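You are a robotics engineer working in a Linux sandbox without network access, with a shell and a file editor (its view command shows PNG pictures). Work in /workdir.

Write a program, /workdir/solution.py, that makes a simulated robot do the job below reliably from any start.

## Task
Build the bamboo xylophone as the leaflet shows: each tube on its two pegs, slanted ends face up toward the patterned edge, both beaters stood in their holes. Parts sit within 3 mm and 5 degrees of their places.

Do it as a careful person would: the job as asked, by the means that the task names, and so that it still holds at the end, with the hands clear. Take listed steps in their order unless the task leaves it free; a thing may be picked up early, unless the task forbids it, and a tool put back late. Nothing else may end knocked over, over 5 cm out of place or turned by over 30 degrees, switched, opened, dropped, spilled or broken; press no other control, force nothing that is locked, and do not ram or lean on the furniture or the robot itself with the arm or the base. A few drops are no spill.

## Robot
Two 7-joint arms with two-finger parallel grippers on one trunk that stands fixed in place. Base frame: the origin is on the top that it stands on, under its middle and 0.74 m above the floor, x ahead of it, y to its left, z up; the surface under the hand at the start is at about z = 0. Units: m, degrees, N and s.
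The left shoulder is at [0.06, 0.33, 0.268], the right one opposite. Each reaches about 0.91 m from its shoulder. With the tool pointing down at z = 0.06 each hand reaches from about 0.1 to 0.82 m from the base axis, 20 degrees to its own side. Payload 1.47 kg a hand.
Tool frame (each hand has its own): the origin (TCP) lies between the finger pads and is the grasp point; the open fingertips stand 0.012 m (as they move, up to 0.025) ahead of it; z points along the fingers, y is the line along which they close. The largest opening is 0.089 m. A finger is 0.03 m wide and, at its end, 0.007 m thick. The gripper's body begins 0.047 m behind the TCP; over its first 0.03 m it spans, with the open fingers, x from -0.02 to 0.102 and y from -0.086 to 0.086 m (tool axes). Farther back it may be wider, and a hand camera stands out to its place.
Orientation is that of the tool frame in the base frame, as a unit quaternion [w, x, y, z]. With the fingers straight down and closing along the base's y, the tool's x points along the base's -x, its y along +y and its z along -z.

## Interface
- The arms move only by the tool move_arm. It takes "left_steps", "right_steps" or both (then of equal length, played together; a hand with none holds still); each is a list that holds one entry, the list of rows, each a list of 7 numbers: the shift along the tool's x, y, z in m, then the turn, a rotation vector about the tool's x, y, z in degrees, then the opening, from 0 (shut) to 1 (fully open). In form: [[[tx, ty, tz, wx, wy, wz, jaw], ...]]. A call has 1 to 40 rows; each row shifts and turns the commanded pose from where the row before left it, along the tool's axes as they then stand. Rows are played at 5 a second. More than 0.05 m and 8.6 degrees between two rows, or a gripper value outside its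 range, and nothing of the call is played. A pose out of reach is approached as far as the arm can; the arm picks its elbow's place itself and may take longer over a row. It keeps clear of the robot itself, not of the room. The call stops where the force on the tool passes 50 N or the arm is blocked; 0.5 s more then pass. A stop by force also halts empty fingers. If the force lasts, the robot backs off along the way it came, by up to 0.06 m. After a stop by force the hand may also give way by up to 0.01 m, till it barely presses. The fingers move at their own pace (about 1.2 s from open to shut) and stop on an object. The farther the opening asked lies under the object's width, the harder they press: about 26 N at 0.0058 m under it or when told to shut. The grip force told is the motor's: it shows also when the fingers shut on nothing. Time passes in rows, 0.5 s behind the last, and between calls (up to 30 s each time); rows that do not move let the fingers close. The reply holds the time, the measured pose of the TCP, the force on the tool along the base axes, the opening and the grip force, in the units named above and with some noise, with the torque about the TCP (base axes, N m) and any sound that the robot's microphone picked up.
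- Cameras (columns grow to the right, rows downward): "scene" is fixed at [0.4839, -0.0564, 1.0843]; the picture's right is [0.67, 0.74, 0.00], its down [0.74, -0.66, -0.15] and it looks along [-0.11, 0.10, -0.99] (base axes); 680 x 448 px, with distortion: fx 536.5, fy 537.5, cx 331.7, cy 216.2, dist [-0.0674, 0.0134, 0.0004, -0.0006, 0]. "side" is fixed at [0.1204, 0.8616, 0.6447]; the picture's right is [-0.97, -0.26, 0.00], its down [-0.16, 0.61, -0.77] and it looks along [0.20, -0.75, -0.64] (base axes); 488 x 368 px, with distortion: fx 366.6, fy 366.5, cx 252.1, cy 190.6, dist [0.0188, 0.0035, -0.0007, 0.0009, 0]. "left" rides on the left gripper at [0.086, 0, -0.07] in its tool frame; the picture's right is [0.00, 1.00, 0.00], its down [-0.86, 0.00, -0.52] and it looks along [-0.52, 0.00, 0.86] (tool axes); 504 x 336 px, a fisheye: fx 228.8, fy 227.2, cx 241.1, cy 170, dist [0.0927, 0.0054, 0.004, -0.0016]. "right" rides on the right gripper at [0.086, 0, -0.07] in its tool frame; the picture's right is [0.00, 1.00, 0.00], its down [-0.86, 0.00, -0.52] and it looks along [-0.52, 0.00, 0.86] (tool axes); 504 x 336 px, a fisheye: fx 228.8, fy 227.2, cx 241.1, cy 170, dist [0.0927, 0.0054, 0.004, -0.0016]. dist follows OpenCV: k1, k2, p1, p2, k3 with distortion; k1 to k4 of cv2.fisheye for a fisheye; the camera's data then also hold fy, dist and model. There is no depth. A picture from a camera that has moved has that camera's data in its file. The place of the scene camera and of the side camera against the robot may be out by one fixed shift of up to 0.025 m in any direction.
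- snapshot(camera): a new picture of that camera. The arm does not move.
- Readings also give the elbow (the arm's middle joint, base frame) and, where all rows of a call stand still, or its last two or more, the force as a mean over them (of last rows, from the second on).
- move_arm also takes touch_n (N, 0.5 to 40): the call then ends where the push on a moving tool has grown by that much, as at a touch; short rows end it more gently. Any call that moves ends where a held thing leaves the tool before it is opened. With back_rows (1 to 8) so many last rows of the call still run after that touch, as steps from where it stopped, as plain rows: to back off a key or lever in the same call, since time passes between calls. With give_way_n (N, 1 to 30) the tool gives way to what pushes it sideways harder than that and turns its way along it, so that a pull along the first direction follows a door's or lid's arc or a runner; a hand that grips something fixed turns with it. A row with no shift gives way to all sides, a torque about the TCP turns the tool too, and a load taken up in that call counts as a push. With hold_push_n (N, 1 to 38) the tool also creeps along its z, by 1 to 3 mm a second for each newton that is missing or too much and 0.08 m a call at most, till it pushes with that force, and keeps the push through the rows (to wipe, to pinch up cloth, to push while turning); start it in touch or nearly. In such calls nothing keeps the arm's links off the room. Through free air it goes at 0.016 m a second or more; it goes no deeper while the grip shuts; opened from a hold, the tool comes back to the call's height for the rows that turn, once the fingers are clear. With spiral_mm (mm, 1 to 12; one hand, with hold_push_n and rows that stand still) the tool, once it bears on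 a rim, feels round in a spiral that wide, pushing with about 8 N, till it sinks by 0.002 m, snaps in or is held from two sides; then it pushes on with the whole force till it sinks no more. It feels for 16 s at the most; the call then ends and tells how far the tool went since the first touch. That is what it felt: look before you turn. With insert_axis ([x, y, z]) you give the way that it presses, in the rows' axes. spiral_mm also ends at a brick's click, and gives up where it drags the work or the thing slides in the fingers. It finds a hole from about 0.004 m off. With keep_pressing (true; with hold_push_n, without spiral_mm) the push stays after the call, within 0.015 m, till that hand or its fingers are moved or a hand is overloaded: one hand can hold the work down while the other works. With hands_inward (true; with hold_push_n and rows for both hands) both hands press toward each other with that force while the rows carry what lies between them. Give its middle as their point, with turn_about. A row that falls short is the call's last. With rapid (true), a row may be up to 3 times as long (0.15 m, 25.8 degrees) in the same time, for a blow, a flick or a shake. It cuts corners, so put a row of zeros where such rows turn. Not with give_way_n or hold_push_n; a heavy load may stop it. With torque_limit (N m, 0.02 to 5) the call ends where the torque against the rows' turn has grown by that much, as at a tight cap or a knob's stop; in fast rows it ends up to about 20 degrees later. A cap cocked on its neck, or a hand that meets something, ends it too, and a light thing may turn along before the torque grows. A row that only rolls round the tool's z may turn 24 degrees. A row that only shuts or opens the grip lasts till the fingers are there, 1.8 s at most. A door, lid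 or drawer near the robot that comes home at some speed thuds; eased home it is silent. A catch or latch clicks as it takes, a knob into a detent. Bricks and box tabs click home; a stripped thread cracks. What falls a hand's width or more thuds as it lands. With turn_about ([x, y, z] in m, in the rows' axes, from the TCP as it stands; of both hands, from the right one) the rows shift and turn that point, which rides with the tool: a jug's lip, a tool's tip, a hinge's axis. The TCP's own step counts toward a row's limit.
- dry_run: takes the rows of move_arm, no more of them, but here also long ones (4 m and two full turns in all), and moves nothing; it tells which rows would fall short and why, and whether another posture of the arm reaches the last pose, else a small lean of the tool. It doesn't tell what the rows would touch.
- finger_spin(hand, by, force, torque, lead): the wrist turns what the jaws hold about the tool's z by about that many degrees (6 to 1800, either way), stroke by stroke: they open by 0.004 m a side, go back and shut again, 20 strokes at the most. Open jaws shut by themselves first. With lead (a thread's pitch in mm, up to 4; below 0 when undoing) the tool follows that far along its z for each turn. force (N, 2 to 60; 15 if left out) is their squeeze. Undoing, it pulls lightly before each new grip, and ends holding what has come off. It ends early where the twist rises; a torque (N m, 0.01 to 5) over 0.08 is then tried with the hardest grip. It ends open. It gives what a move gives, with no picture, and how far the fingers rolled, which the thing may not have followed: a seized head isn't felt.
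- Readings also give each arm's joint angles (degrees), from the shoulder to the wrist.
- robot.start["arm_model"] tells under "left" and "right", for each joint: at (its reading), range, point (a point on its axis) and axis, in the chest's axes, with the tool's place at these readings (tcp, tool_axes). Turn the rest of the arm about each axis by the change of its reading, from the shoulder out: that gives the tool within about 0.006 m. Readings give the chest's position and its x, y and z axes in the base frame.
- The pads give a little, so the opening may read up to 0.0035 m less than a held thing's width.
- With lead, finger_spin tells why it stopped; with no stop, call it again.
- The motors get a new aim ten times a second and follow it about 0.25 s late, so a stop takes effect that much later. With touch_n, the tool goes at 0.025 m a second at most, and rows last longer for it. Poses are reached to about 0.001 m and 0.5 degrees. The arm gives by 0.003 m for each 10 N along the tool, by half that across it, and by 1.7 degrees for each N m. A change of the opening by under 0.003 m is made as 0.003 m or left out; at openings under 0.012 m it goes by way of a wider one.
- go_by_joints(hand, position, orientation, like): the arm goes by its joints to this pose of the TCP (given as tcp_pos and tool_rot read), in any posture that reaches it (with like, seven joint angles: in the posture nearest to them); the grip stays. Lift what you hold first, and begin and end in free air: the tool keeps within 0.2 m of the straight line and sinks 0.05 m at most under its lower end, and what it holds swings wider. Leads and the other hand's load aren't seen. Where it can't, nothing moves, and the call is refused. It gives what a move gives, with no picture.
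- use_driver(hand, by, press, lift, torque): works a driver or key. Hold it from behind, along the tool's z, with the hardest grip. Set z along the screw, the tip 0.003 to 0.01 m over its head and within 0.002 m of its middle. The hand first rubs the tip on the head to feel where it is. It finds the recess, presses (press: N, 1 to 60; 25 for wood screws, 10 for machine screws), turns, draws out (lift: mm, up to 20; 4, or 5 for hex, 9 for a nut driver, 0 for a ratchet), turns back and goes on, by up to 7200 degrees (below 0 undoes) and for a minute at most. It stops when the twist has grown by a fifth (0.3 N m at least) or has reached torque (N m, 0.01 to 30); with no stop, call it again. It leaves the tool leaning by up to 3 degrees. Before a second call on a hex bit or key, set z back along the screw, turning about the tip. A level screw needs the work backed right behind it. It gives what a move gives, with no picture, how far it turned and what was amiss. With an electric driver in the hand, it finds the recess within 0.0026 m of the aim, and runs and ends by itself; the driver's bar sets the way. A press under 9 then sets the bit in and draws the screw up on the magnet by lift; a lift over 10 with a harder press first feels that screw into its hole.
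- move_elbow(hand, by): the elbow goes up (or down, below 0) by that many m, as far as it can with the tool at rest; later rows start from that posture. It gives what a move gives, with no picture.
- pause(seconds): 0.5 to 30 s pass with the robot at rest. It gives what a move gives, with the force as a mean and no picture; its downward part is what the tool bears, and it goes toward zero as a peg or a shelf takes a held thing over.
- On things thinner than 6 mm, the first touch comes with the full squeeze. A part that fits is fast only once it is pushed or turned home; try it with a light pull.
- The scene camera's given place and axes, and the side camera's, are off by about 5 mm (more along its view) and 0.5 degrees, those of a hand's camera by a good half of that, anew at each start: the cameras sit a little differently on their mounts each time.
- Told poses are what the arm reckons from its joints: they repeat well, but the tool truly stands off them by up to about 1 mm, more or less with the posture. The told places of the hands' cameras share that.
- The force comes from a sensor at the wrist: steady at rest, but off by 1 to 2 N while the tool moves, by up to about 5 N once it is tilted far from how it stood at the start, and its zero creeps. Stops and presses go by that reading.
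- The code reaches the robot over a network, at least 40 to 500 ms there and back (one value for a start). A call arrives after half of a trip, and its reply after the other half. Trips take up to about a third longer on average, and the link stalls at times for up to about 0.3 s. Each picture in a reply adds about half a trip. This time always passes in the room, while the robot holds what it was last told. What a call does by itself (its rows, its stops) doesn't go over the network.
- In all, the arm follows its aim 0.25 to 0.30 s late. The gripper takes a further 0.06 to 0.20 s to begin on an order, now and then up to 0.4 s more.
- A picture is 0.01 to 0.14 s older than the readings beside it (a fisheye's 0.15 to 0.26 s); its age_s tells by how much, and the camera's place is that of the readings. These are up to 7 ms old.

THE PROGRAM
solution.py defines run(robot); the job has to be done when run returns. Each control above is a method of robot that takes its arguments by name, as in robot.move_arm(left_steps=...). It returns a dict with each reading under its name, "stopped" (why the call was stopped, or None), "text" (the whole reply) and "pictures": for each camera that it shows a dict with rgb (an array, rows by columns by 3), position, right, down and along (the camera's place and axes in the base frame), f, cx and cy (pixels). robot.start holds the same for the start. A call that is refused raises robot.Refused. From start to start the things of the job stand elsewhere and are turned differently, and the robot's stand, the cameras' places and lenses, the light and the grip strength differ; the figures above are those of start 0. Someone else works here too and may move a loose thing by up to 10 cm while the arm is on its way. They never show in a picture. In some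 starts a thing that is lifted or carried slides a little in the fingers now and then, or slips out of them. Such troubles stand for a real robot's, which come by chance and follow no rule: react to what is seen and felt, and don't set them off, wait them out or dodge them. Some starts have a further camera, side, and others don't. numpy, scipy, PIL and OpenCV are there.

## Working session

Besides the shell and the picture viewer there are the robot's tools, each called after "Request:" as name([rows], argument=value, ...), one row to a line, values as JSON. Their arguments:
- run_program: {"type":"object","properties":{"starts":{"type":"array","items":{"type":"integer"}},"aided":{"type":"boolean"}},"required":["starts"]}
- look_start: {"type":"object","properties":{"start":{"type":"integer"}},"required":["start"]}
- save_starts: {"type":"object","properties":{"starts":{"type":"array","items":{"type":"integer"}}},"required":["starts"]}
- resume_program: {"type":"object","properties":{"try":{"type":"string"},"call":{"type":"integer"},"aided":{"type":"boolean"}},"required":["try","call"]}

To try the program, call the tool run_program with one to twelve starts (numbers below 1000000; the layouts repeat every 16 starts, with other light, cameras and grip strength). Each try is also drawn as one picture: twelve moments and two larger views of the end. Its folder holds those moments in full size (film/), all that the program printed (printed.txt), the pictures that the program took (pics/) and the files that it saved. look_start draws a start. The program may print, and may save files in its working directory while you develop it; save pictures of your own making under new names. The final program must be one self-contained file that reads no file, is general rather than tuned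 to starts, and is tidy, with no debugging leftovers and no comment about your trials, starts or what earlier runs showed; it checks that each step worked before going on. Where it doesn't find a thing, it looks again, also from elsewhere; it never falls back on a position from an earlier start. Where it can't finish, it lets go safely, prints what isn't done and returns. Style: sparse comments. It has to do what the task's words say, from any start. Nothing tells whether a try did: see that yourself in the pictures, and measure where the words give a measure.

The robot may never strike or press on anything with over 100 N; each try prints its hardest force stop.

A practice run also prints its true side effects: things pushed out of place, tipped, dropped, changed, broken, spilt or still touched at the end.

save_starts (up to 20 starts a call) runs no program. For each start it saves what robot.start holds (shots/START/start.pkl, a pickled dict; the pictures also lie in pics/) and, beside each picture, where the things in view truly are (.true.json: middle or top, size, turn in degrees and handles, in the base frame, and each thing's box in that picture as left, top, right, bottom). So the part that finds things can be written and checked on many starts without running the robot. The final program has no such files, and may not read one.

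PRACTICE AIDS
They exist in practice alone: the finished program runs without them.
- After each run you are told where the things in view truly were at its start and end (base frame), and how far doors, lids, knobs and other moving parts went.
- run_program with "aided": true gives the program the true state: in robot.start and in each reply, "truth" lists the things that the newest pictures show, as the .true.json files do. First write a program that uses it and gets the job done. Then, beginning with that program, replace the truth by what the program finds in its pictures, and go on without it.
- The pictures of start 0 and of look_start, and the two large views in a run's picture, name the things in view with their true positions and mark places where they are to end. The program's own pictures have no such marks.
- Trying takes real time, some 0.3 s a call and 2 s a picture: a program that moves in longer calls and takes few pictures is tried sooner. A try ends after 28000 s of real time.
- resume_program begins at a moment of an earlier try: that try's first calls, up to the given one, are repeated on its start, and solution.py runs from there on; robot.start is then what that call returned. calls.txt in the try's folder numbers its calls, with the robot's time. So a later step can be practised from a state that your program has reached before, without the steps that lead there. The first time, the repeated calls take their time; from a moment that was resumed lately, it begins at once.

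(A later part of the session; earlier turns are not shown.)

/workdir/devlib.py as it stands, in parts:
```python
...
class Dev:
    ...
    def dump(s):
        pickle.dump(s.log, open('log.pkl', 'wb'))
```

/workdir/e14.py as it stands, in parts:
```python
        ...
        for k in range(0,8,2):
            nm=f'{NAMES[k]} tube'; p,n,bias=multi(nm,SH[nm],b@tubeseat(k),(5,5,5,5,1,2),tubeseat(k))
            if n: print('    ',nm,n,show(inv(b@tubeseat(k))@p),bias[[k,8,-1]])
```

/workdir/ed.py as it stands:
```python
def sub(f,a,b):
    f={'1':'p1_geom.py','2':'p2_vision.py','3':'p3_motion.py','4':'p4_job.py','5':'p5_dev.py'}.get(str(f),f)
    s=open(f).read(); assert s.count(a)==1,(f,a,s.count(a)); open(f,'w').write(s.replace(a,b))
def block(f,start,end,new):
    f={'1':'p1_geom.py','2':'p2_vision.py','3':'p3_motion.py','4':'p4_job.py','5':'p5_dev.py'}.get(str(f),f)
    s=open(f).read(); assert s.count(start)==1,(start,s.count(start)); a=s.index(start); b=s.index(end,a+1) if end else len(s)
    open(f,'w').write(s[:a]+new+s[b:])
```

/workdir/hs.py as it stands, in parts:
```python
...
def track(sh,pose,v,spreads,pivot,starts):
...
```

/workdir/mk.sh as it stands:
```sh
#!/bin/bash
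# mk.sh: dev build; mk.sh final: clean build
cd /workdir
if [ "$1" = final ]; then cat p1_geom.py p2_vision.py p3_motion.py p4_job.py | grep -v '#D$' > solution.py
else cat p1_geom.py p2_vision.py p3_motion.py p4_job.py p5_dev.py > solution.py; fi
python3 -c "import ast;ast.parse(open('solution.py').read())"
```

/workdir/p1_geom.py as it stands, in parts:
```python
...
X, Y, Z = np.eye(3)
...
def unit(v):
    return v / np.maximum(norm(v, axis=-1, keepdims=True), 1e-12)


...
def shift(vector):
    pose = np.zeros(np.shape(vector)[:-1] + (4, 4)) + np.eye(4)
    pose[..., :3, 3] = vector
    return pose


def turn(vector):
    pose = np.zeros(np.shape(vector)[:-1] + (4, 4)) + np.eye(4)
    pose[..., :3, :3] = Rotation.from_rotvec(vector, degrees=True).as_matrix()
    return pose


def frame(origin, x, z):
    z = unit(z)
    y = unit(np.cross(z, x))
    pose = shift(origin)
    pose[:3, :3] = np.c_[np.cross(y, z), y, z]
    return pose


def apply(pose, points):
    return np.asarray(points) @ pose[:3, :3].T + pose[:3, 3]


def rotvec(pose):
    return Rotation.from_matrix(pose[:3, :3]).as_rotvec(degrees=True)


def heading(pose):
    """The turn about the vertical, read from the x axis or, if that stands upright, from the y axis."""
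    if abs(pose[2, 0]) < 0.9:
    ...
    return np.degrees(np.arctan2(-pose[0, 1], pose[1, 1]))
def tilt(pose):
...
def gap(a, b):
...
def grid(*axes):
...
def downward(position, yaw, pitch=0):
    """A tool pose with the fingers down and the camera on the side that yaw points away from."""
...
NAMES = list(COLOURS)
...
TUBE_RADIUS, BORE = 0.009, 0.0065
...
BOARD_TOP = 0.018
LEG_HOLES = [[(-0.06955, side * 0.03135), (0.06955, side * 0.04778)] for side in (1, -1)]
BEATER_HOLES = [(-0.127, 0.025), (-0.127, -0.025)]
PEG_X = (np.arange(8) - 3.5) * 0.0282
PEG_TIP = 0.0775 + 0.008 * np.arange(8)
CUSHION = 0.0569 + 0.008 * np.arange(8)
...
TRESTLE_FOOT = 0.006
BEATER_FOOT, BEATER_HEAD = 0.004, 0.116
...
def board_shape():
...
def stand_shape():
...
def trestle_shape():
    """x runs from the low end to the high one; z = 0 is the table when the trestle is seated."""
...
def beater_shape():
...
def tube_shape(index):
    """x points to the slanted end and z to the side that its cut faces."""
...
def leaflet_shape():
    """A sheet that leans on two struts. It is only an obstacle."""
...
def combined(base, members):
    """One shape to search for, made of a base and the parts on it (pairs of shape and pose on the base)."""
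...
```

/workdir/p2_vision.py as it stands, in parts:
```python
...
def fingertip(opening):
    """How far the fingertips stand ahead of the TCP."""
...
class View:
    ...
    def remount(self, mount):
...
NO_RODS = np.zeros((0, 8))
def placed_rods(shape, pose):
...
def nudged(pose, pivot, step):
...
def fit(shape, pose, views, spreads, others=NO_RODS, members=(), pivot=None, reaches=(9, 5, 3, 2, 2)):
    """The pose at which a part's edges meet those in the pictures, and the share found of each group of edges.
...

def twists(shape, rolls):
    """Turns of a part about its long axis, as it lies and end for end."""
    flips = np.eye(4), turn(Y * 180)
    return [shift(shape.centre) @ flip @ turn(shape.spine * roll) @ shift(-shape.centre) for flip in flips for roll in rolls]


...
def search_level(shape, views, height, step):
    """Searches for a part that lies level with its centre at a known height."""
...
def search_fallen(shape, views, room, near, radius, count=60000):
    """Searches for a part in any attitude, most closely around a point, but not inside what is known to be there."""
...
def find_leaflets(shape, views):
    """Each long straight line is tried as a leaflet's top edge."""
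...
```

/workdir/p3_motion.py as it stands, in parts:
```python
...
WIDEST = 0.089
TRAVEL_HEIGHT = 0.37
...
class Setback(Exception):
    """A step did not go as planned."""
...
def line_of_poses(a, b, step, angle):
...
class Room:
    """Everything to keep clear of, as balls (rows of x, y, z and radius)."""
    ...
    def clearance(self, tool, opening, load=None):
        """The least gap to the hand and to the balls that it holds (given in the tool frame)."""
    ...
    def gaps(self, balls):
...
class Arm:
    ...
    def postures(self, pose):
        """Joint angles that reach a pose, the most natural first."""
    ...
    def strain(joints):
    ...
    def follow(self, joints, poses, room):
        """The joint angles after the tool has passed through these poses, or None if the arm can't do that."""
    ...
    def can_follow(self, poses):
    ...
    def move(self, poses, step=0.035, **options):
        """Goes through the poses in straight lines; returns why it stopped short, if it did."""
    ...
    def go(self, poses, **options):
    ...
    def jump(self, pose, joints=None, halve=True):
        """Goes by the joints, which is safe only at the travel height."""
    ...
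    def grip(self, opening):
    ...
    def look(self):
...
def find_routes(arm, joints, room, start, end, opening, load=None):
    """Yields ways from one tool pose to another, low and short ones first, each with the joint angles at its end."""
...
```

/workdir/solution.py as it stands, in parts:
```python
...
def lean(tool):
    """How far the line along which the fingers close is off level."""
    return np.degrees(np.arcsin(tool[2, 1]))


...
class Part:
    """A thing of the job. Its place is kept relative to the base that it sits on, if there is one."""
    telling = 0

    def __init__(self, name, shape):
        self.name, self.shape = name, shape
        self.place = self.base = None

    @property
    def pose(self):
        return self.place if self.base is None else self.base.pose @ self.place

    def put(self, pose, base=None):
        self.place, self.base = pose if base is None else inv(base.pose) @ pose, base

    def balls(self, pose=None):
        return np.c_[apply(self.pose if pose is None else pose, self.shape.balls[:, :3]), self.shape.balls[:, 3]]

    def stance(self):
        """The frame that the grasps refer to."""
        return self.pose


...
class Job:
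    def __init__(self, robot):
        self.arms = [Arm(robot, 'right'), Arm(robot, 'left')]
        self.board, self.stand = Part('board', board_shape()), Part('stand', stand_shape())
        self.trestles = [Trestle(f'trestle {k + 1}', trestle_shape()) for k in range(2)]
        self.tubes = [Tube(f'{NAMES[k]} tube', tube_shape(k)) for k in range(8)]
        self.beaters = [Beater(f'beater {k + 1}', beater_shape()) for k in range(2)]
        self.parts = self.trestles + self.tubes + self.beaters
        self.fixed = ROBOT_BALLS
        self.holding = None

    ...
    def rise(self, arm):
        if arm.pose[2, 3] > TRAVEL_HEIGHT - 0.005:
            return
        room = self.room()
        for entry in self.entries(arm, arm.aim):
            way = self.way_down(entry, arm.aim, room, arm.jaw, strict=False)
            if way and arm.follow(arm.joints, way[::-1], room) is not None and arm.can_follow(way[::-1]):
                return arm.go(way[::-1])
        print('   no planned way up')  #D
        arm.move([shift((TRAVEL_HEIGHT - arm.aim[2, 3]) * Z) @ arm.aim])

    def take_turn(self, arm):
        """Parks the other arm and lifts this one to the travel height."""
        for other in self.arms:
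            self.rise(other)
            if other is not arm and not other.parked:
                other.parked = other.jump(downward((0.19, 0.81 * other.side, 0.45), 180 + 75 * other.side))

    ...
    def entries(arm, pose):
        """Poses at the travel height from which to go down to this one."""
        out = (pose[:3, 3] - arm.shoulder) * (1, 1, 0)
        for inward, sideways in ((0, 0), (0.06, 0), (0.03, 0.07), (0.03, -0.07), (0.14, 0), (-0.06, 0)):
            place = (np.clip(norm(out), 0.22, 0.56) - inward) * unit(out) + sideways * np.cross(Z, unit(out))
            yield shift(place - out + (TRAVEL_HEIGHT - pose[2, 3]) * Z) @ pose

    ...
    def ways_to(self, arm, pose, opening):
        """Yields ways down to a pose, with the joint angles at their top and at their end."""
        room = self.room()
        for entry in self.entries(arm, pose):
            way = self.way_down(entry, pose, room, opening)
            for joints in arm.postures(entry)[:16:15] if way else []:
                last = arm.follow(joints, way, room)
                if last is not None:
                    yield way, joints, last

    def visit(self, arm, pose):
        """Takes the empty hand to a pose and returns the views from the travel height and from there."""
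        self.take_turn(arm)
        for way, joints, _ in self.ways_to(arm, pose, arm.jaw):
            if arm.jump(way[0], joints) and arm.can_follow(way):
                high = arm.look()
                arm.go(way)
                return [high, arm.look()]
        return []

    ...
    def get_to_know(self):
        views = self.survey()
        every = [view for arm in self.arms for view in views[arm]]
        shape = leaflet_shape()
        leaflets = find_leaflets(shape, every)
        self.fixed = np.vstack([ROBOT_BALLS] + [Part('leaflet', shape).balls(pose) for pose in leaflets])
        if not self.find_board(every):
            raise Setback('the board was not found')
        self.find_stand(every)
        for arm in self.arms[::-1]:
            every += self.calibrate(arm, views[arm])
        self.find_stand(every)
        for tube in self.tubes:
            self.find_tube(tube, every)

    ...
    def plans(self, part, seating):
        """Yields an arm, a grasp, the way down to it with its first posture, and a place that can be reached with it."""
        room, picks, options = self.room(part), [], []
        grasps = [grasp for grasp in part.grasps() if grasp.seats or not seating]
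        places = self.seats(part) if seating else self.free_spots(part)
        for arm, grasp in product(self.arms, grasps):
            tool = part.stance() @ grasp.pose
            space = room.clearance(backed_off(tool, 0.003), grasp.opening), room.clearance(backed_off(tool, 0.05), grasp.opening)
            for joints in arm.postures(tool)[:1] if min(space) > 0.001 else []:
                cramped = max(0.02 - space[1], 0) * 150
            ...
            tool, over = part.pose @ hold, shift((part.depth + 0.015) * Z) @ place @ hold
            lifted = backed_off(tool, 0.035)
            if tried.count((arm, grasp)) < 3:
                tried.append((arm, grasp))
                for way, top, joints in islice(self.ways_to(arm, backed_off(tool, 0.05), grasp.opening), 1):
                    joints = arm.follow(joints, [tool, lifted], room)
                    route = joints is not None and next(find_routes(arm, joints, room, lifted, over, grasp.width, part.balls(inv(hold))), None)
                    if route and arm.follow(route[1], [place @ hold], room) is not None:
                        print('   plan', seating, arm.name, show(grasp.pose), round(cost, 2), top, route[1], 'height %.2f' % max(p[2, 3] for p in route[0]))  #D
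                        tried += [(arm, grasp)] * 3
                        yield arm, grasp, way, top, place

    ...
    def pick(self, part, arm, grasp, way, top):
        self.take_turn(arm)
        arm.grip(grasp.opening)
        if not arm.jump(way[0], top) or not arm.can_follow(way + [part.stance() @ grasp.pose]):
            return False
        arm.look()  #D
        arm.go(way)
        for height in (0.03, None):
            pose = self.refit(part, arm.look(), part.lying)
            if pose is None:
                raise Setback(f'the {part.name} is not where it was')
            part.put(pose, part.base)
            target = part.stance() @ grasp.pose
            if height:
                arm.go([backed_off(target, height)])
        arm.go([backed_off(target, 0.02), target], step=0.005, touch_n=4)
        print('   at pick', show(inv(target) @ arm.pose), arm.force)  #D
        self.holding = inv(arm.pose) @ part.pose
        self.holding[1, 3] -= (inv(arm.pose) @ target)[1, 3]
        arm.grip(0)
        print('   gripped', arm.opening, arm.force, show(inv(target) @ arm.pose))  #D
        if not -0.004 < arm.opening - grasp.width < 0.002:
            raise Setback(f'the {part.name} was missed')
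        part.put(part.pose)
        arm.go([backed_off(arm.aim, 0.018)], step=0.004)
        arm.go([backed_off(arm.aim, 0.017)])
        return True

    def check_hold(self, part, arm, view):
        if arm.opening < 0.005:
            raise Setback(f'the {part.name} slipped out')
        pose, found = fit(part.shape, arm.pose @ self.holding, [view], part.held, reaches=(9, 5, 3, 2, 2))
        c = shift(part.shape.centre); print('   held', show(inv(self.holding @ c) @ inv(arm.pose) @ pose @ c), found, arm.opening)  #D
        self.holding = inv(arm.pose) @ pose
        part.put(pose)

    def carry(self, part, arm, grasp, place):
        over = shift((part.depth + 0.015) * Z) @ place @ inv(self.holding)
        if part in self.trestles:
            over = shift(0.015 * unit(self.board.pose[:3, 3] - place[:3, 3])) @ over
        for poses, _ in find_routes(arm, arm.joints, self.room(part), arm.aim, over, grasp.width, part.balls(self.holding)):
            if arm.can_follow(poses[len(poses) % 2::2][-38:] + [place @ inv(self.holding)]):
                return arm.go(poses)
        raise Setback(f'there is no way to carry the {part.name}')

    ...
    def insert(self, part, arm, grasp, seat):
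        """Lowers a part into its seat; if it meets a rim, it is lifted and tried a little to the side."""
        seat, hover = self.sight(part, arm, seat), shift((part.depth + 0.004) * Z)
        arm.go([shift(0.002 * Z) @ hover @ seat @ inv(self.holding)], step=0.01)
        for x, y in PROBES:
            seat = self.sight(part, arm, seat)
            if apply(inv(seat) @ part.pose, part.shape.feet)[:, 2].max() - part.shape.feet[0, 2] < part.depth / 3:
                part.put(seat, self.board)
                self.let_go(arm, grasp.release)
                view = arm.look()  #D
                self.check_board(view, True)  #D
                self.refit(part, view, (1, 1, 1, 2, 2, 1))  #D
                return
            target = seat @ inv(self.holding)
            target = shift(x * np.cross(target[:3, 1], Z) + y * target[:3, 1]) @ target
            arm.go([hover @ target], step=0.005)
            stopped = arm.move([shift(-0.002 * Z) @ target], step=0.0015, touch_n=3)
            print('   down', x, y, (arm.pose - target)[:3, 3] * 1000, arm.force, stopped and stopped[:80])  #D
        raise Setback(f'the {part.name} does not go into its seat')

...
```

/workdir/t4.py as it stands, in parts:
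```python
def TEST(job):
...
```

```bash
cd /workdir && python3 - <<'E'
from ed import *
sub(2,"def twists(shape, rolls):",'''def track(shape, starts, views, spreads, others=NO_RODS, pivot=None):
    """Fits a part from each start until it stays put. The first start wins unless another fits clearly better."""
    fits = []
    for pose in starts:
        for _ in range(5):
            last, (pose, found) = pose, fit(shape, pose, views, spreads, others, pivot=pivot)
            if abs(apply(pose - last, shape.balls[:, :3])).max() < 0.001:
                break
        fits.append((found.sum() + 0.15 * (not fits), pose, found))
    return max(fits, key=lambda item: item[0])[1:]


def twists(shape, rolls):''')
E
cat > p4_job.py <<'E'
# ---------------------------------------------------------------- the job

ON_TABLE = (4, 4, 0.5, 0.12, 0.12, 2)
PROBES = 0.0013 * np.array([(0, 0), (0, 0), (1, 0), (-1, 0), (0, 1), (0, -1), (2, 0), (-2, 0), (1, 1), (-1, -1), (1, -1), (-1, 1)])
# The robot's own columns, and the far side of the table where other kits lie.
KEEP_OUT = np.vstack([np.c_[grid([0.06], [-0.33, 0.33], np.arange(0, 0.2, 0.02)), [0.065, *[0.053] * 9] * 2],
                      np.c_[grid([0.06], [-0.33, 0.33], [0.22, 0.26, 0.3]), [0.08] * 6],
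                      np.c_[grid([0], [0], np.arange(0, 0.3, 0.03)), [0.055] * 10],
                      np.c_[grid([0.69, 0.74], np.linspace(-0.6, 0.6, 25), [0.02, 0.07, 0.12]), [0.029] * 150]])


def flat(pose):
    return shift(pose[:3, 3] * (1, 1, 0)) @ turn(Z * heading(pose))


def along(origin, axis):
    """A frame with x along an axis and y level."""
    return frame(origin, axis, Z - axis[2] * axis)


def on(base, place):
    return place if base is None else base.pose @ place


def lean(tool):
    """How far the line along which the fingers close is off level."""
    return np.degrees(np.arcsin(tool[2, 1]))


def backed_off(tool, distance):
    """The tool moved upward within the plane of its fingers or, if it leans far, straight back."""
    return shift(distance * (-tool[:3, 2] if tilt(tool) < 147 else unit(Z - tool[2, 1] * tool[:3, 1]))) @ tool


class Grasp:
    """A tool pose in a part's stance. The fingertips' lower corner reaches `depth` under the frame `at`."""

    def __init__(self, at, yaw, pitch, depth, width, awkward, slack=0.012, seats=True):
        tips = downward((0.015 * np.sin(np.radians(abs(pitch))) - depth) * Z, yaw, pitch)
        self.pose, self.pivot = at @ tips @ shift(-fingertip(width) * Z), at @ turn(Z * yaw)
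        self.width, self.opening, self.release = width, width + slack, width + 0.005
        self.awkward, self.seats = awkward + (0.012 - slack) * 300, seats


class Part:
    """A thing of the job. Its place is kept relative to the base that it sits on, if there is one."""
    telling, spin = 0, 1.5

    def __init__(self, name, shape, seats=()):
        self.name, self.shape, self.seats = name, shape, seats
        self.place = self.base = None
        self.last_seen = 0.3 * X

    @property
    def pose(self):
        return on(self.base, self.place)

    def put(self, place, base=None):
        self.place, self.base = place, base
        if place is not None:
            self.last_seen = apply(self.pose, self.shape.centre)

    def correct(self, pose):
        self.put(pose if self.base is None else inv(self.base.pose) @ pose, self.base)

    def balls(self, pose=None):
        return np.c_[apply(self.pose if pose is None else pose, self.shape.balls[:, :3]), self.shape.balls[:, 3]]

    def stance(self):
        """The frame that the grasps refer to."""
        return self.pose @ shift(self.shape.centre)

    def laid_flat(self):
        attitude = inv(self.stance()) @ self.pose
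        balls = self.balls(attitude)
        return shift((balls[:, 3] - balls[:, 2]).max() * Z) @ attitude


class Tube(Part):
    depth, spin = PEG_TIP[0] - CUSHION[0], 8

    def stance(self):
        return along(self.pose[:3, 3], self.pose[:3, 0])

    def roll(self):
        return rotvec(inv(self.stance()) @ self.pose)[0]

    def grasps(self):
        for yaw, pitch, roll, x, slack in product((0, 180), (0, 15, -15, 30, -30), (0, 8, -8, 16, -16), (0, 0.035, -0.035), (0.012, 0.006)):
            yield Grasp(shift(x * X) @ turn(X * roll), yaw, pitch, min(0.006, 0.008 - 0.00035 * abs(roll)), 2 * TUBE_RADIUS,
                        abs(pitch) / 10 + abs(roll) / 8 + abs(x) * 50, slack, not x and abs(roll - self.roll()) < 7)


class Post(Part):
    """A part that stands in holes. If it has fallen over, it is taken by an upright member, with the hand leaning."""

    def stance(self):
        return super().stance() if tilt(self.pose) < 30 else along(apply(self.pose, self.neck), self.pose[:3, 2])

    def grasps(self):
        if tilt(self.pose) < 30:
            yield from self.upright_grasps()
            return
        for slack in (0.012, 0.006):
            for pitch in (45, 35, 55):
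                corner = shift(-0.015 * np.cos(np.radians(pitch)) * X)
                yield Grasp(corner, 0, -pitch, self.bite, self.width, abs(pitch - 45) / 10, slack)
            for yaw, pitch in product((0, 180), (0, 10, -10)):
                yield Grasp(np.eye(4), yaw, pitch, self.bite, self.width, abs(pitch) / 10, slack, seats=False)


class Trestle(Post):
    depth, neck, width, bite = BOARD_TOP - TRESTLE_FOOT, np.array([0.07, 0, 0.05]), 0.0126, 0.0045

    def upright_grasps(self):
        for yaw, pitch in product((0, 180), (0, 15, -15, 30, -30)):
            yield Grasp(np.eye(4), yaw, pitch, 0.01, 0.0116, abs(pitch) / 10 + (yaw == 180))


class Beater(Post):
    depth, neck, width, bite = BOARD_TOP - BEATER_FOOT, BEATER_HEAD * Z, 0.016, 0.0063
    telling = 1

    def upright_grasps(self):
        for yaw, pitch in product(range(0, 360, 45), (0, 15, -15, 30, -30)):
            yield Grasp(np.eye(4), yaw, pitch, 0.009, self.width, abs(pitch) / 10)


class Hold:
    """A part in a hand: its pose in the tool frame, and where it came from."""

    def __init__(self, part, arm, grasp):
        self.part, self.arm, self.grasp = part, arm, grasp
        self.origin = part.place, part.base
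        self.pivot = inv(part.pose) @ part.stance() @ grasp.pivot
        self.pose = inv(arm.pose) @ part.pose
        self.pose[1, 3] -= (inv(arm.pose) @ part.stance() @ grasp.pose)[1, 3]

    def tool_at(self, pose):
        return pose @ inv(self.pose)


class Job:
    def __init__(self, robot):
        self.arms = [Arm(robot, 'right'), Arm(robot, 'left')]
        self.board, self.stand = Part('board', board_shape()), Part('stand', stand_shape())
        rails = [frame(np.r_[np.mean(holes, 0), 0], np.r_[np.subtract(*holes[::-1]), 0], Z) for holes in LEG_HOLES]
        holes = [shift([x, y, 0]) @ turn(Z * yaw) for x, y in BEATER_HOLES for yaw in range(0, 360, 45)]
        pegs = [frame(apply(rails[0], [x, 0, z + TUBE_RADIUS]) * (1, 0, 1), -Y, Z) for x, z in zip(PEG_X, CUSHION)]
        self.trestles = [Trestle(f'trestle {k + 1}', trestle_shape(), rails) for k in range(2)]
        self.tubes = [Tube(f'{NAMES[k]} tube', tube_shape(k), [pegs[k]]) for k in range(8)]
        self.beaters = [Beater(f'beater {k + 1}', beater_shape(), holes) for k in range(2)]
        self.parts = self.trestles + self.tubes + self.beaters
        self.fixed, self.hold, self.surveys, self.calibrated, self.failed = KEEP_OUT, None, 0, False, []

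    def room(self, without=None):
        things = [self.board, self.stand] + self.parts
        return Room(np.vstack([self.fixed] + [p.balls() for p in things if p.pose is not None and p is not without]))

    def rods(self, *without):
        return np.vstack([NO_RODS] + [placed_rods(p.shape, p.pose) for p in self.parts if p.pose is not None and p not in without])

    def members(self, base):
        return [p for p in self.parts if p.base is base]

    def to_do(self):
        return [p for p in self.parts if p.base is not self.board]

    # ---- getting about

    def rise(self, arm):
        if arm.pose[2, 3] > TRAVEL_HEIGHT - 0.005:
            return
        room = self.room()
        for entry in self.entries(arm, arm.aim):
            way = self.way_down(entry, arm.aim, room, arm.jaw, strict=False)
            if way and arm.follow(arm.joints, way[::-1], room) is not None and arm.can_follow(way[::-1]):
                return arm.go(way[::-1])
        print('   no planned way up')  #D
        arm.move([shift((TRAVEL_HEIGHT - arm.aim[2, 3]) * Z) @ arm.aim])

    def take_turn(self, arm):
        """Parks the other arm and lifts this one to the travel height."""
        for other in self.arms:
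            self.rise(other)
            if other is not arm and not other.parked:
                other.parked = other.jump(downward((0, 0.8 * other.side, 0.45), 180 + 97 * other.side))

    @staticmethod
    def entries(arm, pose):
        """Poses at the travel height from which to go down to this one."""
        out = (pose[:3, 3] - arm.shoulder) * (1, 1, 0)
        for inward, sideways in ((0, 0), (0.06, 0), (0.03, 0.07), (0.03, -0.07), (0.14, 0), (-0.06, 0)):
            place = (np.clip(norm(out), 0.22, 0.56) - inward) * unit(out) + sideways * np.cross(Z, unit(out))
            yield shift(place - out + (TRAVEL_HEIGHT - pose[2, 3]) * Z) @ pose

    @staticmethod
    def way_down(entry, pose, room, opening, strict=True):
        least = min(0.008, room.clearance(pose, opening) - 0.001)
        for above in (0.06, 0.15, 0) if least > 0.002 or not strict else ():
            way = [entry, backed_off(pose, min(above, entry[2, 3] - pose[2, 3])), pose]
            poses = line_of_poses(*way[:2], 0.02, 10) + line_of_poses(*way[1:], 0.02, 10)
            if all(room.clearance(p, opening) >= least for p in poses):
                return way

    def ways_to(self, arm, pose, opening):
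        """Yields ways down to a pose, with the joint angles at their top and at their end."""
        room = self.room()
        for entry in self.entries(arm, pose):
            way = self.way_down(entry, pose, room, opening)
            for joints in arm.postures(entry)[:16:15] if way else []:
                last = arm.follow(joints, way, room)
                if last is not None:
                    yield way, joints, last

    def visit(self, arm, pose):
        """Takes the empty hand to a pose and returns the views from the travel height and from there."""
        self.take_turn(arm)
        for way, joints, _ in islice(self.ways_to(arm, pose, arm.jaw), 4):
            if arm.jump(way[0], joints) and arm.can_follow(way):
                high = arm.look()
                arm.go(way)
                return [high, arm.look()]
        return []

    def look_closely(self, arm, point):
        """Looks at a place from two opposite sides, each time from high up and from near by."""
        arm.grip(WIDEST)
        room, out, options = self.room(), (point - arm.shoulder) * (1, 1, 0), []
        middle = point - unit(out) * (norm(out) - np.clip(norm(out), 0.27, 0.55))
        for height, yaw in product((0.14, 0.18, 0.22), range(0, 180, 30)):
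            pair = [downward(middle + height * Z, yaw + side) for side in (0, 180)]
            options.append((height - min(min(room.clearance(p, WIDEST) for p in pair), 0.05) * 2, pair))
        for _, pair in sorted(options, key=lambda option: option[0]):
            if all(next(self.ways_to(arm, pose, WIDEST), None) for pose in pair):
                break
        return [self.visit(arm, pose) for pose in pair]

    def survey(self):
        """Looks over the whole table, each time from somewhat other places."""
        views, offset = {}, [(0, 0, 0), (0.03, 0.1, 0), (-0.05, -0.06, 0)][self.surveys % 3]
        self.surveys += 1
        for arm in self.arms:
            self.take_turn(arm)
            arm.grip(WIDEST)
            tool = downward(0 * Z, 90 * arm.side, -31)
            views[arm] = []
            for eye in np.array([(0.26, -0.1, 0.48), (0.46, 0.12, 0.48), (0.44, 0.42, 0.48), (0.26, 0.66, 0.48)]) + offset:
                if arm.jump(shift(eye * (1, arm.side, 1) - apply(tool, [0.086, 0, -0.07])) @ tool):
                    views[arm].append(arm.look())
        return views

    # ---- finding things

    def check_base(self, base, views, whole=True):
        """Corrects the pose of the board or the stand; tells whether it still shows there."""
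        members = self.members(base) if whole else []
        pose, found = fit(base.shape, flat(base.pose), views, ON_TABLE, self.rods(*members), [(p.shape, p.place) for p in members],
                          reaches=(6, 4, 2, 2))
        print('   base', base.name, show(inv(base.pose) @ pose), found)  #D
        if found[0] > 0.45:
            base.put(pose)
        return found[0] > 0.45

    def find_base(self, base, views):
        if base.place is not None and self.check_base(base, views):
            return True
        members = [(p.shape, p.place) for p in self.members(base)]
        for score, pose in search_level(combined(base.shape, members), views, BOARD_TOP, 0.015):
            fits = [fit(base.shape, pose @ turn(Z * yaw), views, (8, 8, 1, 0.2, 0.2, 4), members=members) for yaw in (0, 180)]
            pose, found = max(fits, key=lambda item: item[1].sum())
            print('   found', base.name, round(score, 2), show(pose), found, fits[0][1], fits[1][1])  #D
            if score > 0.3 and found[0] > 0.45:
                base.put(flat(pose))
                return True
        return False

    def check_part(self, part, views, starts=()):
        """Corrects the pose of a part that is at rest; tells whether it still shows there."""
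        pivot = inv(part.pose) @ part.stance()
        pose, found = track(part.shape, [part.pose, *starts], views, (4, 4, 0.6, part.spin, 0.4, 3), self.rods(part), pivot)
        print('   check', part.name, show(inv(part.pose @ pivot) @ pose @ pivot), found)  #D
        if found[part.telling] > 0.45 and part.base is not self.board:
            part.correct(pose)
        return found[part.telling] > 0.45

    def find_tube(self, tube, views):
        for score, pose in search_level(tube.shape, views, TUBE_RADIUS, 0.004)[:1]:
            fits = [fit(tube.shape, pose @ turn(Z * yaw), views, (4, 4, 0.5, 10, 0.3, 3)) for yaw in (0, 180)]
            pose, found = max(fits, key=lambda item: item[1][2])
            print('   found', tube.name, round(score, 2), show(pose), found)  #D
            if score > 0.6 and found[0] > 0.45:
                tube.put(pose)

    def locate(self, part, views):
        """Finds a part wherever and however it lies, which may be in its seat."""
        part.put(None)
        room, shape = self.room(), part.shape
        for score, pose in search_fallen(shape, views, room, part.last_seen, 0.15):
            print('   candidate', part.name, round(score, 2), show(pose))  #D
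            middle = apply(pose, shape.centre)
            if score < 0.3:
                break
            arm = min(self.arms, key=lambda arm: abs(norm((middle - arm.shoulder)[:2]) - 0.38))
            close = sum(self.look_closely(arm, middle), []) or views
            for score, pose in search_fallen(shape, close, room, middle, 0.02, 20000)[:1]:
                pose, found = track(shape, pose @ twists(shape, range(0, 360, 30)), close, (3, 3, 3, 8, 8, 8), self.rods())
                print('   located', part.name, round(score, 2), show(pose), 'tilt %.0f' % tilt(pose), found)  #D
                if score > 0.4 and found[0] > 0.4 and found[1] > 0.2:
                    part.put(pose)
                    for seat in self.free_seats(part):
                        seen, meant = (apply(p, np.vstack([shape.centre, shape.feet])) for p in (pose, self.board.pose @ seat))
                        if norm(seen - meant, axis=1).max() < 0.006:
                            part.put(seat, self.board)
                    return

    def calibrate(self, arm, views):
        """Learns from the board how the camera sits on its mount."""
        visits = self.look_closely(arm, self.board.last_seen - 0.008 * Z)
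        before = arm.mount  #D
        arm.mount, pose, found = calibrate(self.board.shape, self.board.pose, arm.mount, [[v] for v in views] + list(zip(*visits)))
        print('   mount', arm.name, show(inv(before) @ arm.mount), show(pose), found)  #D
        self.board.put(flat(pose))
        for view in sum(visits, views):
            view.remount(arm.mount)
        return sum(visits, [])

    def get_to_know(self):
        views = self.survey()
        every = sum(views.values(), [])
        leaflet = Part('leaflet', leaflet_shape())
        self.fixed = np.vstack([KEEP_OUT] + [leaflet.balls(pose) for pose in find_leaflets(leaflet.shape, every)])
        for pair, x in ((self.trestles, 0.0135), (self.beaters, -0.1115)):
            for part, y in zip(pair, (0.024, -0.024)):
                part.place, part.base = shift([x, y, 0]), self.stand
        if not (self.find_base(self.board, every) and self.find_base(self.stand, every)):
            for part in self.parts:
                part.put(None)
            raise Setback('the board or the stand was not found')
        for arm in self.arms[::-1]:
            every += self.calibrate(arm, views[arm])
        self.calibrated = True
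        self.check_base(self.stand, every)
        for tube in self.tubes:
            self.find_tube(tube, every)
        for tube in self.tubes:
            if tube.pose is None:
                self.locate(tube, every)

    def take_stock(self, doubtful=None):
        """Finds again whatever is not where it is thought to be."""
        views = sum(self.survey().values(), [])
        if not self.find_base(self.board, views):
            raise Setback('the board was not found')
        self.find_base(self.stand, views)
        covered = self.trestles if any(tube.base is self.board for tube in self.tubes) else []
        lost = [p for p in self.parts if p not in covered and (p is doubtful or p.pose is None or not self.check_part(p, views))]
        for part in lost:
            part.put(None)
        for part in lost:
            self.locate(part, views)

    # ---- planning

    def free_seats(self, part):
        taken = [p.place for p in self.members(self.board) if p is not part and p.seats is part.seats]
        return [seat for seat in part.seats if all(gap(seat, other)[0] > 0.02 for other in taken)]

    def free_spots(self, part):
        """Roomy places on the table from which a part can be taken straight to its seat."""
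        room, seat, options = self.room(part), self.board.pose @ self.free_seats(part)[0], []
        lying, above = part.laid_flat(), downward(0.05 * Z, 0)
        arms = [arm for arm in self.arms if len(arm.postures(seat @ above))] or self.arms
        for x, y, yaw in grid(np.arange(0.14, 0.5, 0.03), np.arange(-0.6, 0.61, 0.03), np.arange(0, 360, 45)):
            spot = shift([x, y, 0]) @ turn(Z * yaw)
            reach = {arm: norm((spot[:3, 3] - arm.shoulder)[:2]) for arm in self.arms}
            if any(0.24 < reach[arm] < 0.62 for arm in arms) and min(reach.values()) > 0.17:
                space = min(room.gaps(part.balls(spot @ lying)).min(), room.clearance(spot @ above, 0.03), 0.04)
                if space > 0.014 and gap(spot, part.stance())[0] > 0.03:
                    options.append((gap(spot, part.pose)[0] + gap(spot, seat)[0] / 2 - 12 * space, spot))
        spots = []
        for _, spot in sorted(options, key=lambda option: option[0]):
            if len(spots) < 24 and all(np.greater(gap(spot, other), (0.05, 80)).any() for other in spots):
                spots.append(spot)
        return [spot @ lying for spot in spots]

    def picks(self, part, grasps):
        """The grasps that an arm can reach, each with its cost, the arm and the joint angles, the best first."""
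        room, picks = self.room(part), []
        for grasp in grasps:
            tool = part.stance() @ grasp.pose
            space = [room.clearance(backed_off(tool, distance), grasp.opening) for distance in (0.003, 0.05)]
            for arm in self.arms if min(space) > 0.001 else []:
                failures = sum(p is part and a is arm and np.allclose(g.pose, grasp.pose) for p, a, g in self.failed)
                for joints in arm.postures(tool)[:1]:
                    cramped = max(0.02 - space[1], 0) * 150
                    picks.append((grasp.awkward + cramped + arm.strain(joints) + 0.3 * arm.parked + 2 * failures, arm, grasp, joints))
        return sorted(picks, key=lambda pick: pick[0])

    def plans(self, part, places, base):
        """Yields an arm, a grasp, the way down to it with its first posture, and a place that can be reached with it."""
        room, options, tried = self.room(part), [], []
        picks = self.picks(part, [grasp for grasp in part.grasps() if grasp.seats or base is None])
        for arm in self.arms:
            for cost, _, grasp, first in [pick for pick in picks if pick[1] is arm][:24]:
                hold = inv(part.pose) @ part.stance() @ grasp.pose
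                for k, place in enumerate(places):
                    target = on(base, place) @ hold
                    for last in arm.postures(target)[:1] if room.clearance(target, grasp.release) > -0.001 else []:
                        options.append((cost + arm.strain(last) + abs(last[6] - first[6]) / 200 + (base is None) * k / 20, arm, grasp, hold, place))
        print('   options', len(picks), len(options))  #D
        for cost, arm, grasp, hold, place in sorted(options, key=lambda option: option[0]):
            tool, target = part.pose @ hold, on(base, place) @ hold
            lifted, over = backed_off(tool, 0.035), shift((part.depth + 0.015) * Z) @ target
            if tried.count((arm, grasp)) < 3:
                tried.append((arm, grasp))
                for way, top, joints in islice(self.ways_to(arm, backed_off(tool, 0.075), grasp.opening), 1):
                    joints = arm.follow(joints, [tool, lifted], room)
                    route = joints is not None and next(find_routes(arm, joints, room, lifted, over, grasp.width, part.balls(inv(hold))), None)
                    if route and arm.follow(route[1], [target], room) is not None:
                        print('   plan', base is not None, arm.name, show(grasp.pose), round(cost, 2), top, route[1], 'height %.2f' % max(p[2, 3] for p in route[0]))  #D
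                        tried += [(arm, grasp)] * 3
                        yield arm, grasp, way, top, place

    # ---- handling

    def approach(self, part, arm, grasp, way, top):
        """Goes down to just above a grasp, measuring the part on the way; tells whether the arm could."""
        self.take_turn(arm)
        arm.grip(grasp.opening)
        if not arm.jump(way[0], top) or not arm.can_follow(way + [part.stance() @ grasp.pose]):
            return False
        arm.go(way)
        for height, starts in ((0.03, twists(part.shape, (0, 180))[1:] if part in self.tubes else []), (0.015, [])):
            before = part.pose
            if not self.check_part(part, [arm.look()], [before @ twist for twist in starts]) or gap(before, part.pose)[1] > 25:
                raise Setback(f'the {part.name} does not lie as it did')
            arm.go([backed_off(part.stance() @ grasp.pose, height)], step=0.01, touch_n=5)
        return True

    def pick(self, part, arm, grasp):
        arm.go([part.stance() @ grasp.pose], step=0.005, touch_n=4)
        print('   at pick', show(inv(part.stance() @ grasp.pose) @ arm.pose), arm.force)  #D
        self.hold = Hold(part, arm, grasp)
        arm.grip(0)
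        print('   gripped', arm.opening, arm.force, show(inv(part.stance() @ grasp.pose) @ arm.pose))  #D
        if not -0.004 < arm.opening - grasp.width < 0.002:
            self.let_go(grasp.opening)
            raise Setback(f'the {part.name} was missed')
        part.put(part.pose)
        arm.go([backed_off(arm.aim, 0.018)], step=0.004)
        arm.go([backed_off(arm.aim, 0.017)])
        self.check_hold()

    def check_hold(self):
        """Measures how the part sits in the fingers, where it may have slid, and returns the picture."""
        hold, part, arm = self.hold, self.hold.part, self.hold.arm
        view, expected = arm.look(), arm.pose @ hold.pose
        if arm.opening < 0.005:
            self.hold = None
            part.put(expected)
            part.put(None)
            raise Setback(f'the {part.name} slipped out')
        slides = [0 * Z.repeat(2)] + [(x, 0, z, 0, pitch, 0) for x, z, pitch in product((0.004, -0.004), (0, -0.005), (4, -4, 11, -11))]
        pose, found = track(part.shape, [nudged(expected, hold.pivot, slide) for slide in slides], [view],
                            (1.5, 0.7, 1.5, part.spin, 2, 1), pivot=hold.pivot)
        print('   held', show(inv(expected @ hold.pivot) @ pose @ hold.pivot), found, arm.opening)  #D
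        hold.pose = inv(arm.pose) @ pose
        part.put(pose)
        return view

    def carry(self, place, base):
        hold, part, arm = self.hold, self.hold.part, self.hold.arm
        target = hold.tool_at(on(base, place))
        over = shift((part.depth + 0.015) * Z) @ target
        if part in self.trestles and base is self.board:
            over = shift(-0.015 * np.sign(place[1, 3]) * base.pose[:3, 1]) @ over
        for poses, _ in find_routes(arm, arm.joints, self.room(part), arm.aim, over, hold.grasp.width, part.balls(hold.pose)):
            if arm.can_follow(poses[len(poses) % 2::2][-38:] + [target]):
                return arm.go(poses)
        raise Setback(f'there is no way to carry the {part.name}')

    def let_go(self, opening):
        arm, self.hold = self.hold.arm, None
        arm.grip(opening)
        arm.go([backed_off(arm.aim, 0.05)], step=0.01)

    def lay_down(self, place):
        hold = self.hold
        self.check_hold()
        target = hold.tool_at(place)
        hold.arm.move([shift(-0.004 * Z) @ target], step=0.003, touch_n=3)
        print('   laid', show(inv(target) @ hold.arm.pose), hold.arm.force)  #D
        hold.part.put(hold.arm.pose @ hold.pose)
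        self.let_go(hold.grasp.opening)

    def sight(self, seat, base):
        """Measures the held part and its seat in one picture, and returns the seat's pose."""
        part = self.hold.part
        if not self.check_base(base, [self.check_hold()], whole=part in self.tubes):
            raise Setback(f'the {base.name} is not where it was')
        print('   align', show(inv(base.pose @ seat) @ part.pose))  #D
        return base.pose @ seat

    def insert(self, seat, base):
        """Lowers the held part into a seat; if it meets a rim, it is lifted and tried a little to the side."""
        hold, part, arm = self.hold, self.hold.part, self.hold.arm
        hover = shift((part.depth + 0.004) * Z)
        arm.go([shift(0.002 * Z) @ hover @ hold.tool_at(self.sight(seat, base))], step=0.01, touch_n=5)
        for x, y in PROBES:
            goal = self.sight(seat, base)
            if (apply(inv(goal) @ part.pose, part.shape.feet) - part.shape.feet)[:, 2].max() < part.depth / 3:
                part.put(seat, base)
                return self.let_go(hold.grasp.release)
            target = hold.tool_at(goal)
            target = shift(x * np.cross(target[:3, 1], Z) + y * target[:3, 1]) @ target
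            arm.go([hover @ target], step=0.005)
            stopped = arm.move([shift(-0.004 * Z) @ target], step=0.0015, touch_n=3)
            print('   down', x, y, (arm.pose - target)[:3, 3] * 1000, arm.force, stopped and stopped[:80])  #D
        raise Setback(f'the {part.name} does not go into its seat')

    def deliver(self, place, base):
        part, arm = self.hold.part, self.hold.arm
        self.carry(place, base)
        self.lay_down(place) if base is None else self.insert(place, base)
        if not self.check_part(part, [arm.look()]):
            raise Setback(f'the {part.name} did not stay where it was put')

    def put_back(self):
        """Returns a part that is still held to where it came from or, failing that, sets it down where it is."""
        try:
            if self.hold:
                self.check_hold()
                self.deliver(*self.hold.origin)
        except Setback as setback:
            print(setback)
        if self.hold:
            arm = self.hold.arm
            arm.move([shift(-arm.aim[2, 3] * Z) @ arm.aim], step=0.004, touch_n=3)
            self.hold.part.put(arm.pose @ self.hold.pose)
            self.let_go(self.hold.grasp.opening)

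    def transfer(self, part, places, base):
        for arm, grasp, way, top, place in islice(self.plans(part, places, base), 12):
            if self.approach(part, arm, grasp, way, top):
                self.failed.append((part, arm, grasp))
                self.pick(part, arm, grasp)
                self.deliver(place, base)
                self.failed.pop()
                return True
        return False

    def roll(self, tube):
        """Rolls a tube under the fingertips, by one stroke toward where its cut faces up."""
        room, stance = self.room(tube), tube.stance()
        for angle in sorted(360 * np.arange(-1, 2) - tube.roll(), key=abs):
            way_over = np.linspace(0, -TUBE_RADIUS * np.radians(angle), 6)[1:]
            if not 10 < abs(angle) < 370 or min(room.gaps(tube.balls(shift(y * stance[:3, 1]) @ tube.pose)).min() for y in way_over) < 0.002:
                continue
            angle /= np.ceil(abs(angle) / 100)
            travel = -TUBE_RADIUS * np.radians(angle)
            presses = [Grasp(shift([x, -travel / 2, 0]), yaw, 0, -TUBE_RADIUS, 0.03, abs(x) * 50, 0) for yaw in (90, -90) for x in (0, 0.02, -0.02)]
            for _, arm, press, _ in self.picks(tube, presses):
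                start, stroke = stance @ press.pose, shift(2 * travel * stance[:3, 1])
                for way, top, joints in islice(self.ways_to(arm, backed_off(start, 0.075), press.opening), 1):
                    clear = room.clearance(stroke @ start, press.opening) > 0.003 and arm.follow(joints, [start, stroke @ start], room) is not None
                    if clear and self.approach(tube, arm, press, way, top):
                        print('   rolling', tube.roll(), angle)  #D
                        arm.move([backed_off(tube.stance() @ press.pose, -0.003)], step=0.002, touch_n=2)
                        print('   touch', show(inv(tube.stance() @ press.pose) @ arm.pose), arm.force)  #D
                        arm.move([arm.aim] * 3 + [stroke @ arm.aim], step=0.002, hold_push_n=4)
                        print('   stroke', show(inv(tube.stance() @ press.pose) @ arm.pose), arm.force)  #D
                        arm.go([backed_off(arm.aim, 0.05)], step=0.01)
                        tube.put(shift(travel * stance[:3, 1]) @ tube.pose @ turn(X * angle))
                        if not self.check_part(tube, [arm.look()], [tube.pose @ turn(X * extra) for extra in (-40, -20, 20, 40)]):
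                            raise Setback(f'the {tube.name} rolled away')
                        return True
        return False

    def seat(self, part):
        """Takes a part to its seat; if need be it is first rolled over or laid in a better place."""
        for _ in range(8):
            print('==', part.name, self.arms[0].reply['t'], self.arms[1].reply['t'])  #D
            if part.pose is None:
                raise Setback(f'the {part.name} was not found')
            if self.transfer(part, self.free_seats(part), self.board):
                return
            level = part in self.tubes and abs(part.pose[2, 0]) < 0.03 and part.pose[2, 3] < 0.03
            if level and abs(part.roll()) > 10 and self.roll(part):
                continue
            lying = part in self.tubes or tilt(part.pose) > 30
            if not (lying and self.transfer(part, self.free_spots(part), None) or level and self.roll(part)):
                break
        raise Setback(f'no arm can take the {part.name} to its seat')

    def build(self):
        part = None
        for _ in range(16):
            try:
                self.put_back()
                self.take_stock(part) if self.calibrated else self.get_to_know()
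                if not self.to_do():
                    break
                for part in self.to_do():
                    self.seat(part)
                part = None
            except Setback as setback:
                print(f'{setback}; looking again')


def run(robot):
    job = Job(robot)
    job.build()
    try:
        job.put_back()
        job.take_turn(None)
    except Setback as setback:
        print(setback)
    missing = ', '.join(part.name for part in job.to_do())
    print(f'Not in place: {missing}.' if missing else 'The xylophone is built.')
E
cat > p5_dev.py <<'E'


import pickle, traceback, time, base64
np.set_printoptions(precision=2, suppress=True, linewidth=170)
LOG, MOVES, JOB, STATES = [], [], [], {}
RESUME = globals().get('RESUME')
def show(pose):
    return np.r_[pose[:3, 3] * 1000, Rotation.from_matrix(pose[:3, :3]).as_euler('ZYX', degrees=True)]
def everything(j):
    return [j.board, j.stand] + j.parts
def pose_of(t):
    return None if t.base is not None and t.base.place is None else t.pose
def record(arm, picture):
    p = dict(picture); p.update(name=arm.name, pose={arm.name: (arm.pose[:3, 3], arm.pose[:3, :3])}, width={arm.name: arm.opening}, mount=arm.mount)
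    j = JOB[0]
    p['parts'] = {t.name: pose_of(t) for t in everything(j)}; p['holding'] = j.hold and j.hold.pose; p['aim'] = arm.aim
    p['bases'] = {t.name: t.base and t.base.name for t in everything(j)}
    print('   [pic %d c%d t=%.0f]' % (len(LOG), arm.robot.count, arm.reply['t']), end='')
    LOG.append(p)
def state(j):
    h = j.hold
    return dict(parts={t.name: (t.place, t.base and t.base.name) for t in everything(j)}, seen={t.name: t.last_seen for t in everything(j)},
                hold=h and dict(part=h.part.name, arm=h.arm.name, grasp=dict(vars(h.grasp)), origin=(h.origin[0], h.origin[1] and h.origin[1].name), pivot=h.pivot, pose=h.pose),
                arms=[(a.mount, a.aim, a.jaw, a.parked) for a in j.arms], surveys=j.surveys)
class Counting:
    def __init__(self, robot):
        self.robot, self.count, self.start, self.Refused = robot, RESUME['call'] if RESUME else 0, robot.start, robot.Refused
    def __getattr__(self, name):
        def call(**kw):
            if JOB and hasattr(JOB[0], 'hold'): STATES[self.count] = state(JOB[0])
            self.count += 1
            return getattr(self.robot, name)(**kw)
        return call
_run, _init = run, Job.__init__
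def _new(self, robot):
    JOB.append(self)
    if RESUME:
        robot.start = dict(robot.pause(seconds=0.5)); robot.start['pictures'] = {n: dict(position=[0, 0, 0], right=[1, 0, 0], along=[0, 0, 1]) for n in ('left', 'right')}
    _init(self, robot)
    if RESUME:
        names = {t.name: t for t in everything(self)}
        for n, (place, base) in RESUME['parts'].items(): names[n].put(place, names.get(base))
        for n, p in RESUME.get('seen', {}).items(): names[n].last_seen = p
        for a, (a.mount, aim, a.jaw, a.parked) in zip(self.arms, RESUME['arms']): a.aim = aim if gap(aim, a.pose)[0] < 0.002 else a.pose
        self.fixed, self.calibrated, self.surveys = RESUME['fixed'], True, RESUME.get('surveys', 1)
        h = RESUME.get('hold')
        if h:
            self.hold = H = Hold.__new__(Hold); H.grasp = Grasp.__new__(Grasp); vars(H.grasp).update(h['grasp'])
            H.part, H.arm, H.pivot, H.pose = names[h['part']], self.arms[h['arm'] == 'left'], h['pivot'], h['pose']
            H.origin = h['origin'][0], names.get(h['origin'][1])
        self.names = names
        if 'TEST' in globals(): TEST(self)
Job.__init__ = _new
def run(robot):
    import io, contextlib
    out = io.StringIO(); t0 = time.process_time(); robot = Counting(robot)
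    with contextlib.redirect_stdout(out):
        try:
            _run(robot)
        except SystemExit:
            pass
        except Exception:
            traceback.print_exc(file=out)
    STATES[robot.count] = state(JOB[0]); STATES['fixed'] = JOB[0].fixed
    open('dev.txt', 'w').write(out.getvalue())
    pickle.dump(LOG, open('log.pkl', 'wb')); pickle.dump(MOVES, open('moves.pkl', 'wb')); pickle.dump(STATES, open('states.pkl', 'wb'))
    lines = [l[:150] for l in out.getvalue().splitlines() if not l.startswith((' ', '=='))]
    print('\n'.join(lines[-8:])); print('cpu', round(time.process_time() - t0), 'pics', len(LOG))
E
./mk.sh; cat pt.py
```

```text
# offline planning test with true poses
import sys,pickle,time,io,contextlib,json,glob
exec(open('solution.py').read())
from truth import things
class R: pass
def setup(s,rng=None):
    r=R(); r.start=pickle.load(open(f'shots/{s}/start.pkl','rb')); j=Job(r)
    T=things(s); P=lambda t,z=0,d=0: shift([*t['centre'][:2],z])@turn(Z*(t['yaw']+d))
    lf=[P(t) for t in T if 'leaflet' in t['name']]
    if len(lf)<2 and s in LEFT: lf.append(shift([0.553,LEFT[s],0])@turn(Z*-90))
    j.fixed=np.vstack([ROBOT_BALLS]+[Part('l',leaflet_shape()).balls(p) for p in lf])
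    j.board.put(P([t for t in T if t['name']=='xylophone board'][0]))
    for p,t in zip(j.trestles,[t for t in T if t['name']=='trestle']): p.put(P(t))
    for p,t in zip(j.beaters,[t for t in T if t['name']=='beater']): p.put(P(t))
    q=j.trestles[0].pose.copy(); q[:3,3]=(j.trestles[0].pose+j.trestles[1].pose)[:3,3]/2; j.stand.put(q@shift(-0.0135*X))
    for p in j.trestles+j.beaters: p.put(p.pose,j.stand)
    for p in j.tubes:
        t=[t for t in T if t['name'].startswith(p.name.split()[0])]
        if t: p.put(P(t[0],0.009,-90))
    return j
LEFT={0:0.36,1:0.38,3:0.4,8:0.42,9:0.38,11:0.42,14:0.55,4:-0.55,10:-0.55}
LEFT={k:v for k,v in LEFT.items() if v>0}
if __name__=='__main__':
  for s in map(int,sys.argv[1:]):
    j=setup(s); line=f'{s}: '
    for p in j.parts:
        if p.pose is None: line+=' ?'; continue
        t0=time.time(); txt=''
        for _ in range(3):
            pl=None
            for seating in (True,False) if p in j.tubes else (True,):
                o=io.StringIO()
                with contextlib.redirect_stdout(o): pl=next(j.plans(p,seating),None)
                if pl: break
            if not pl: txt+='FAIL'; p.put(j.seats(p)[0],j.board); break
            h=float(o.getvalue().split('height')[1])
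            txt+=pl[0].name[0]+('' if seating else '*')+(f'({pl[1].awkward:.0f})' if pl[1].awkward else '')+(f'^{h}' if h>0.25 else '')
            for a in j.arms: a.parked=a is not pl[0]
            p.put(pl[4],j.board if seating else None)
            if seating: break
        dt=time.time()-t0
        line+=' '+p.name[:3]+':'+txt+(f'[{dt:.0f}s]' if dt>3 else '')
    print(line,flush=True)
```

```bash
cd /workdir && python3 - <<'E'
from ed import *
block(4,"    def check_part(","    def find_tube(",'''    def check_part(self, part, views):
        """Corrects the pose of a part that is at rest; tells whether it still shows there."""
        pivot, seated = inv(part.pose) @ part.stance(), part.base is self.board
        starts = part.pose @ twists(part.shape, (0, 30, -30, 180)) if part in self.tubes else [part.pose]
        pose, found = track(part.shape, starts, views, (4, 4, 0.6, part.spin, 0.4, 3), self.rods(part), pivot)
        print('   check', part.name, show(inv(part.pose @ pivot) @ pose @ pivot), found)  #D
        there = found[part.telling] > 0.45 and np.less(gap(pose @ pivot, part.stance() ), (0.007, 15) if seated else (0.02, 60)).all()
        if there and not seated:
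            part.correct(pose)
        return there

'''.replace("part.stance() )","part.stance())"))
sub(4,"""        for height, starts in ((0.03, twists(part.shape, (0, 180))[1:] if part in self.tubes else []), (0.015, [])):
            before = part.pose
            if not self.check_part(part, [arm.look()], [before @ twist for twist in starts]) or gap(before, part.pose)[1] > 25:
""","""        planned = part.pose
        for height in (0.03, 0.015):
            if not self.check_part(part, [arm.look()]) or gap(planned, part.pose)[1] > 18:
""")
sub(4,"self.check_part(tube, [arm.look()], [tube.pose @ turn(X * extra) for extra in (-40, -20, 20, 40)])","self.check_part(tube, [arm.look()])")
E
python3 rs.py 009_start7 206
```

```text
(no output)
```

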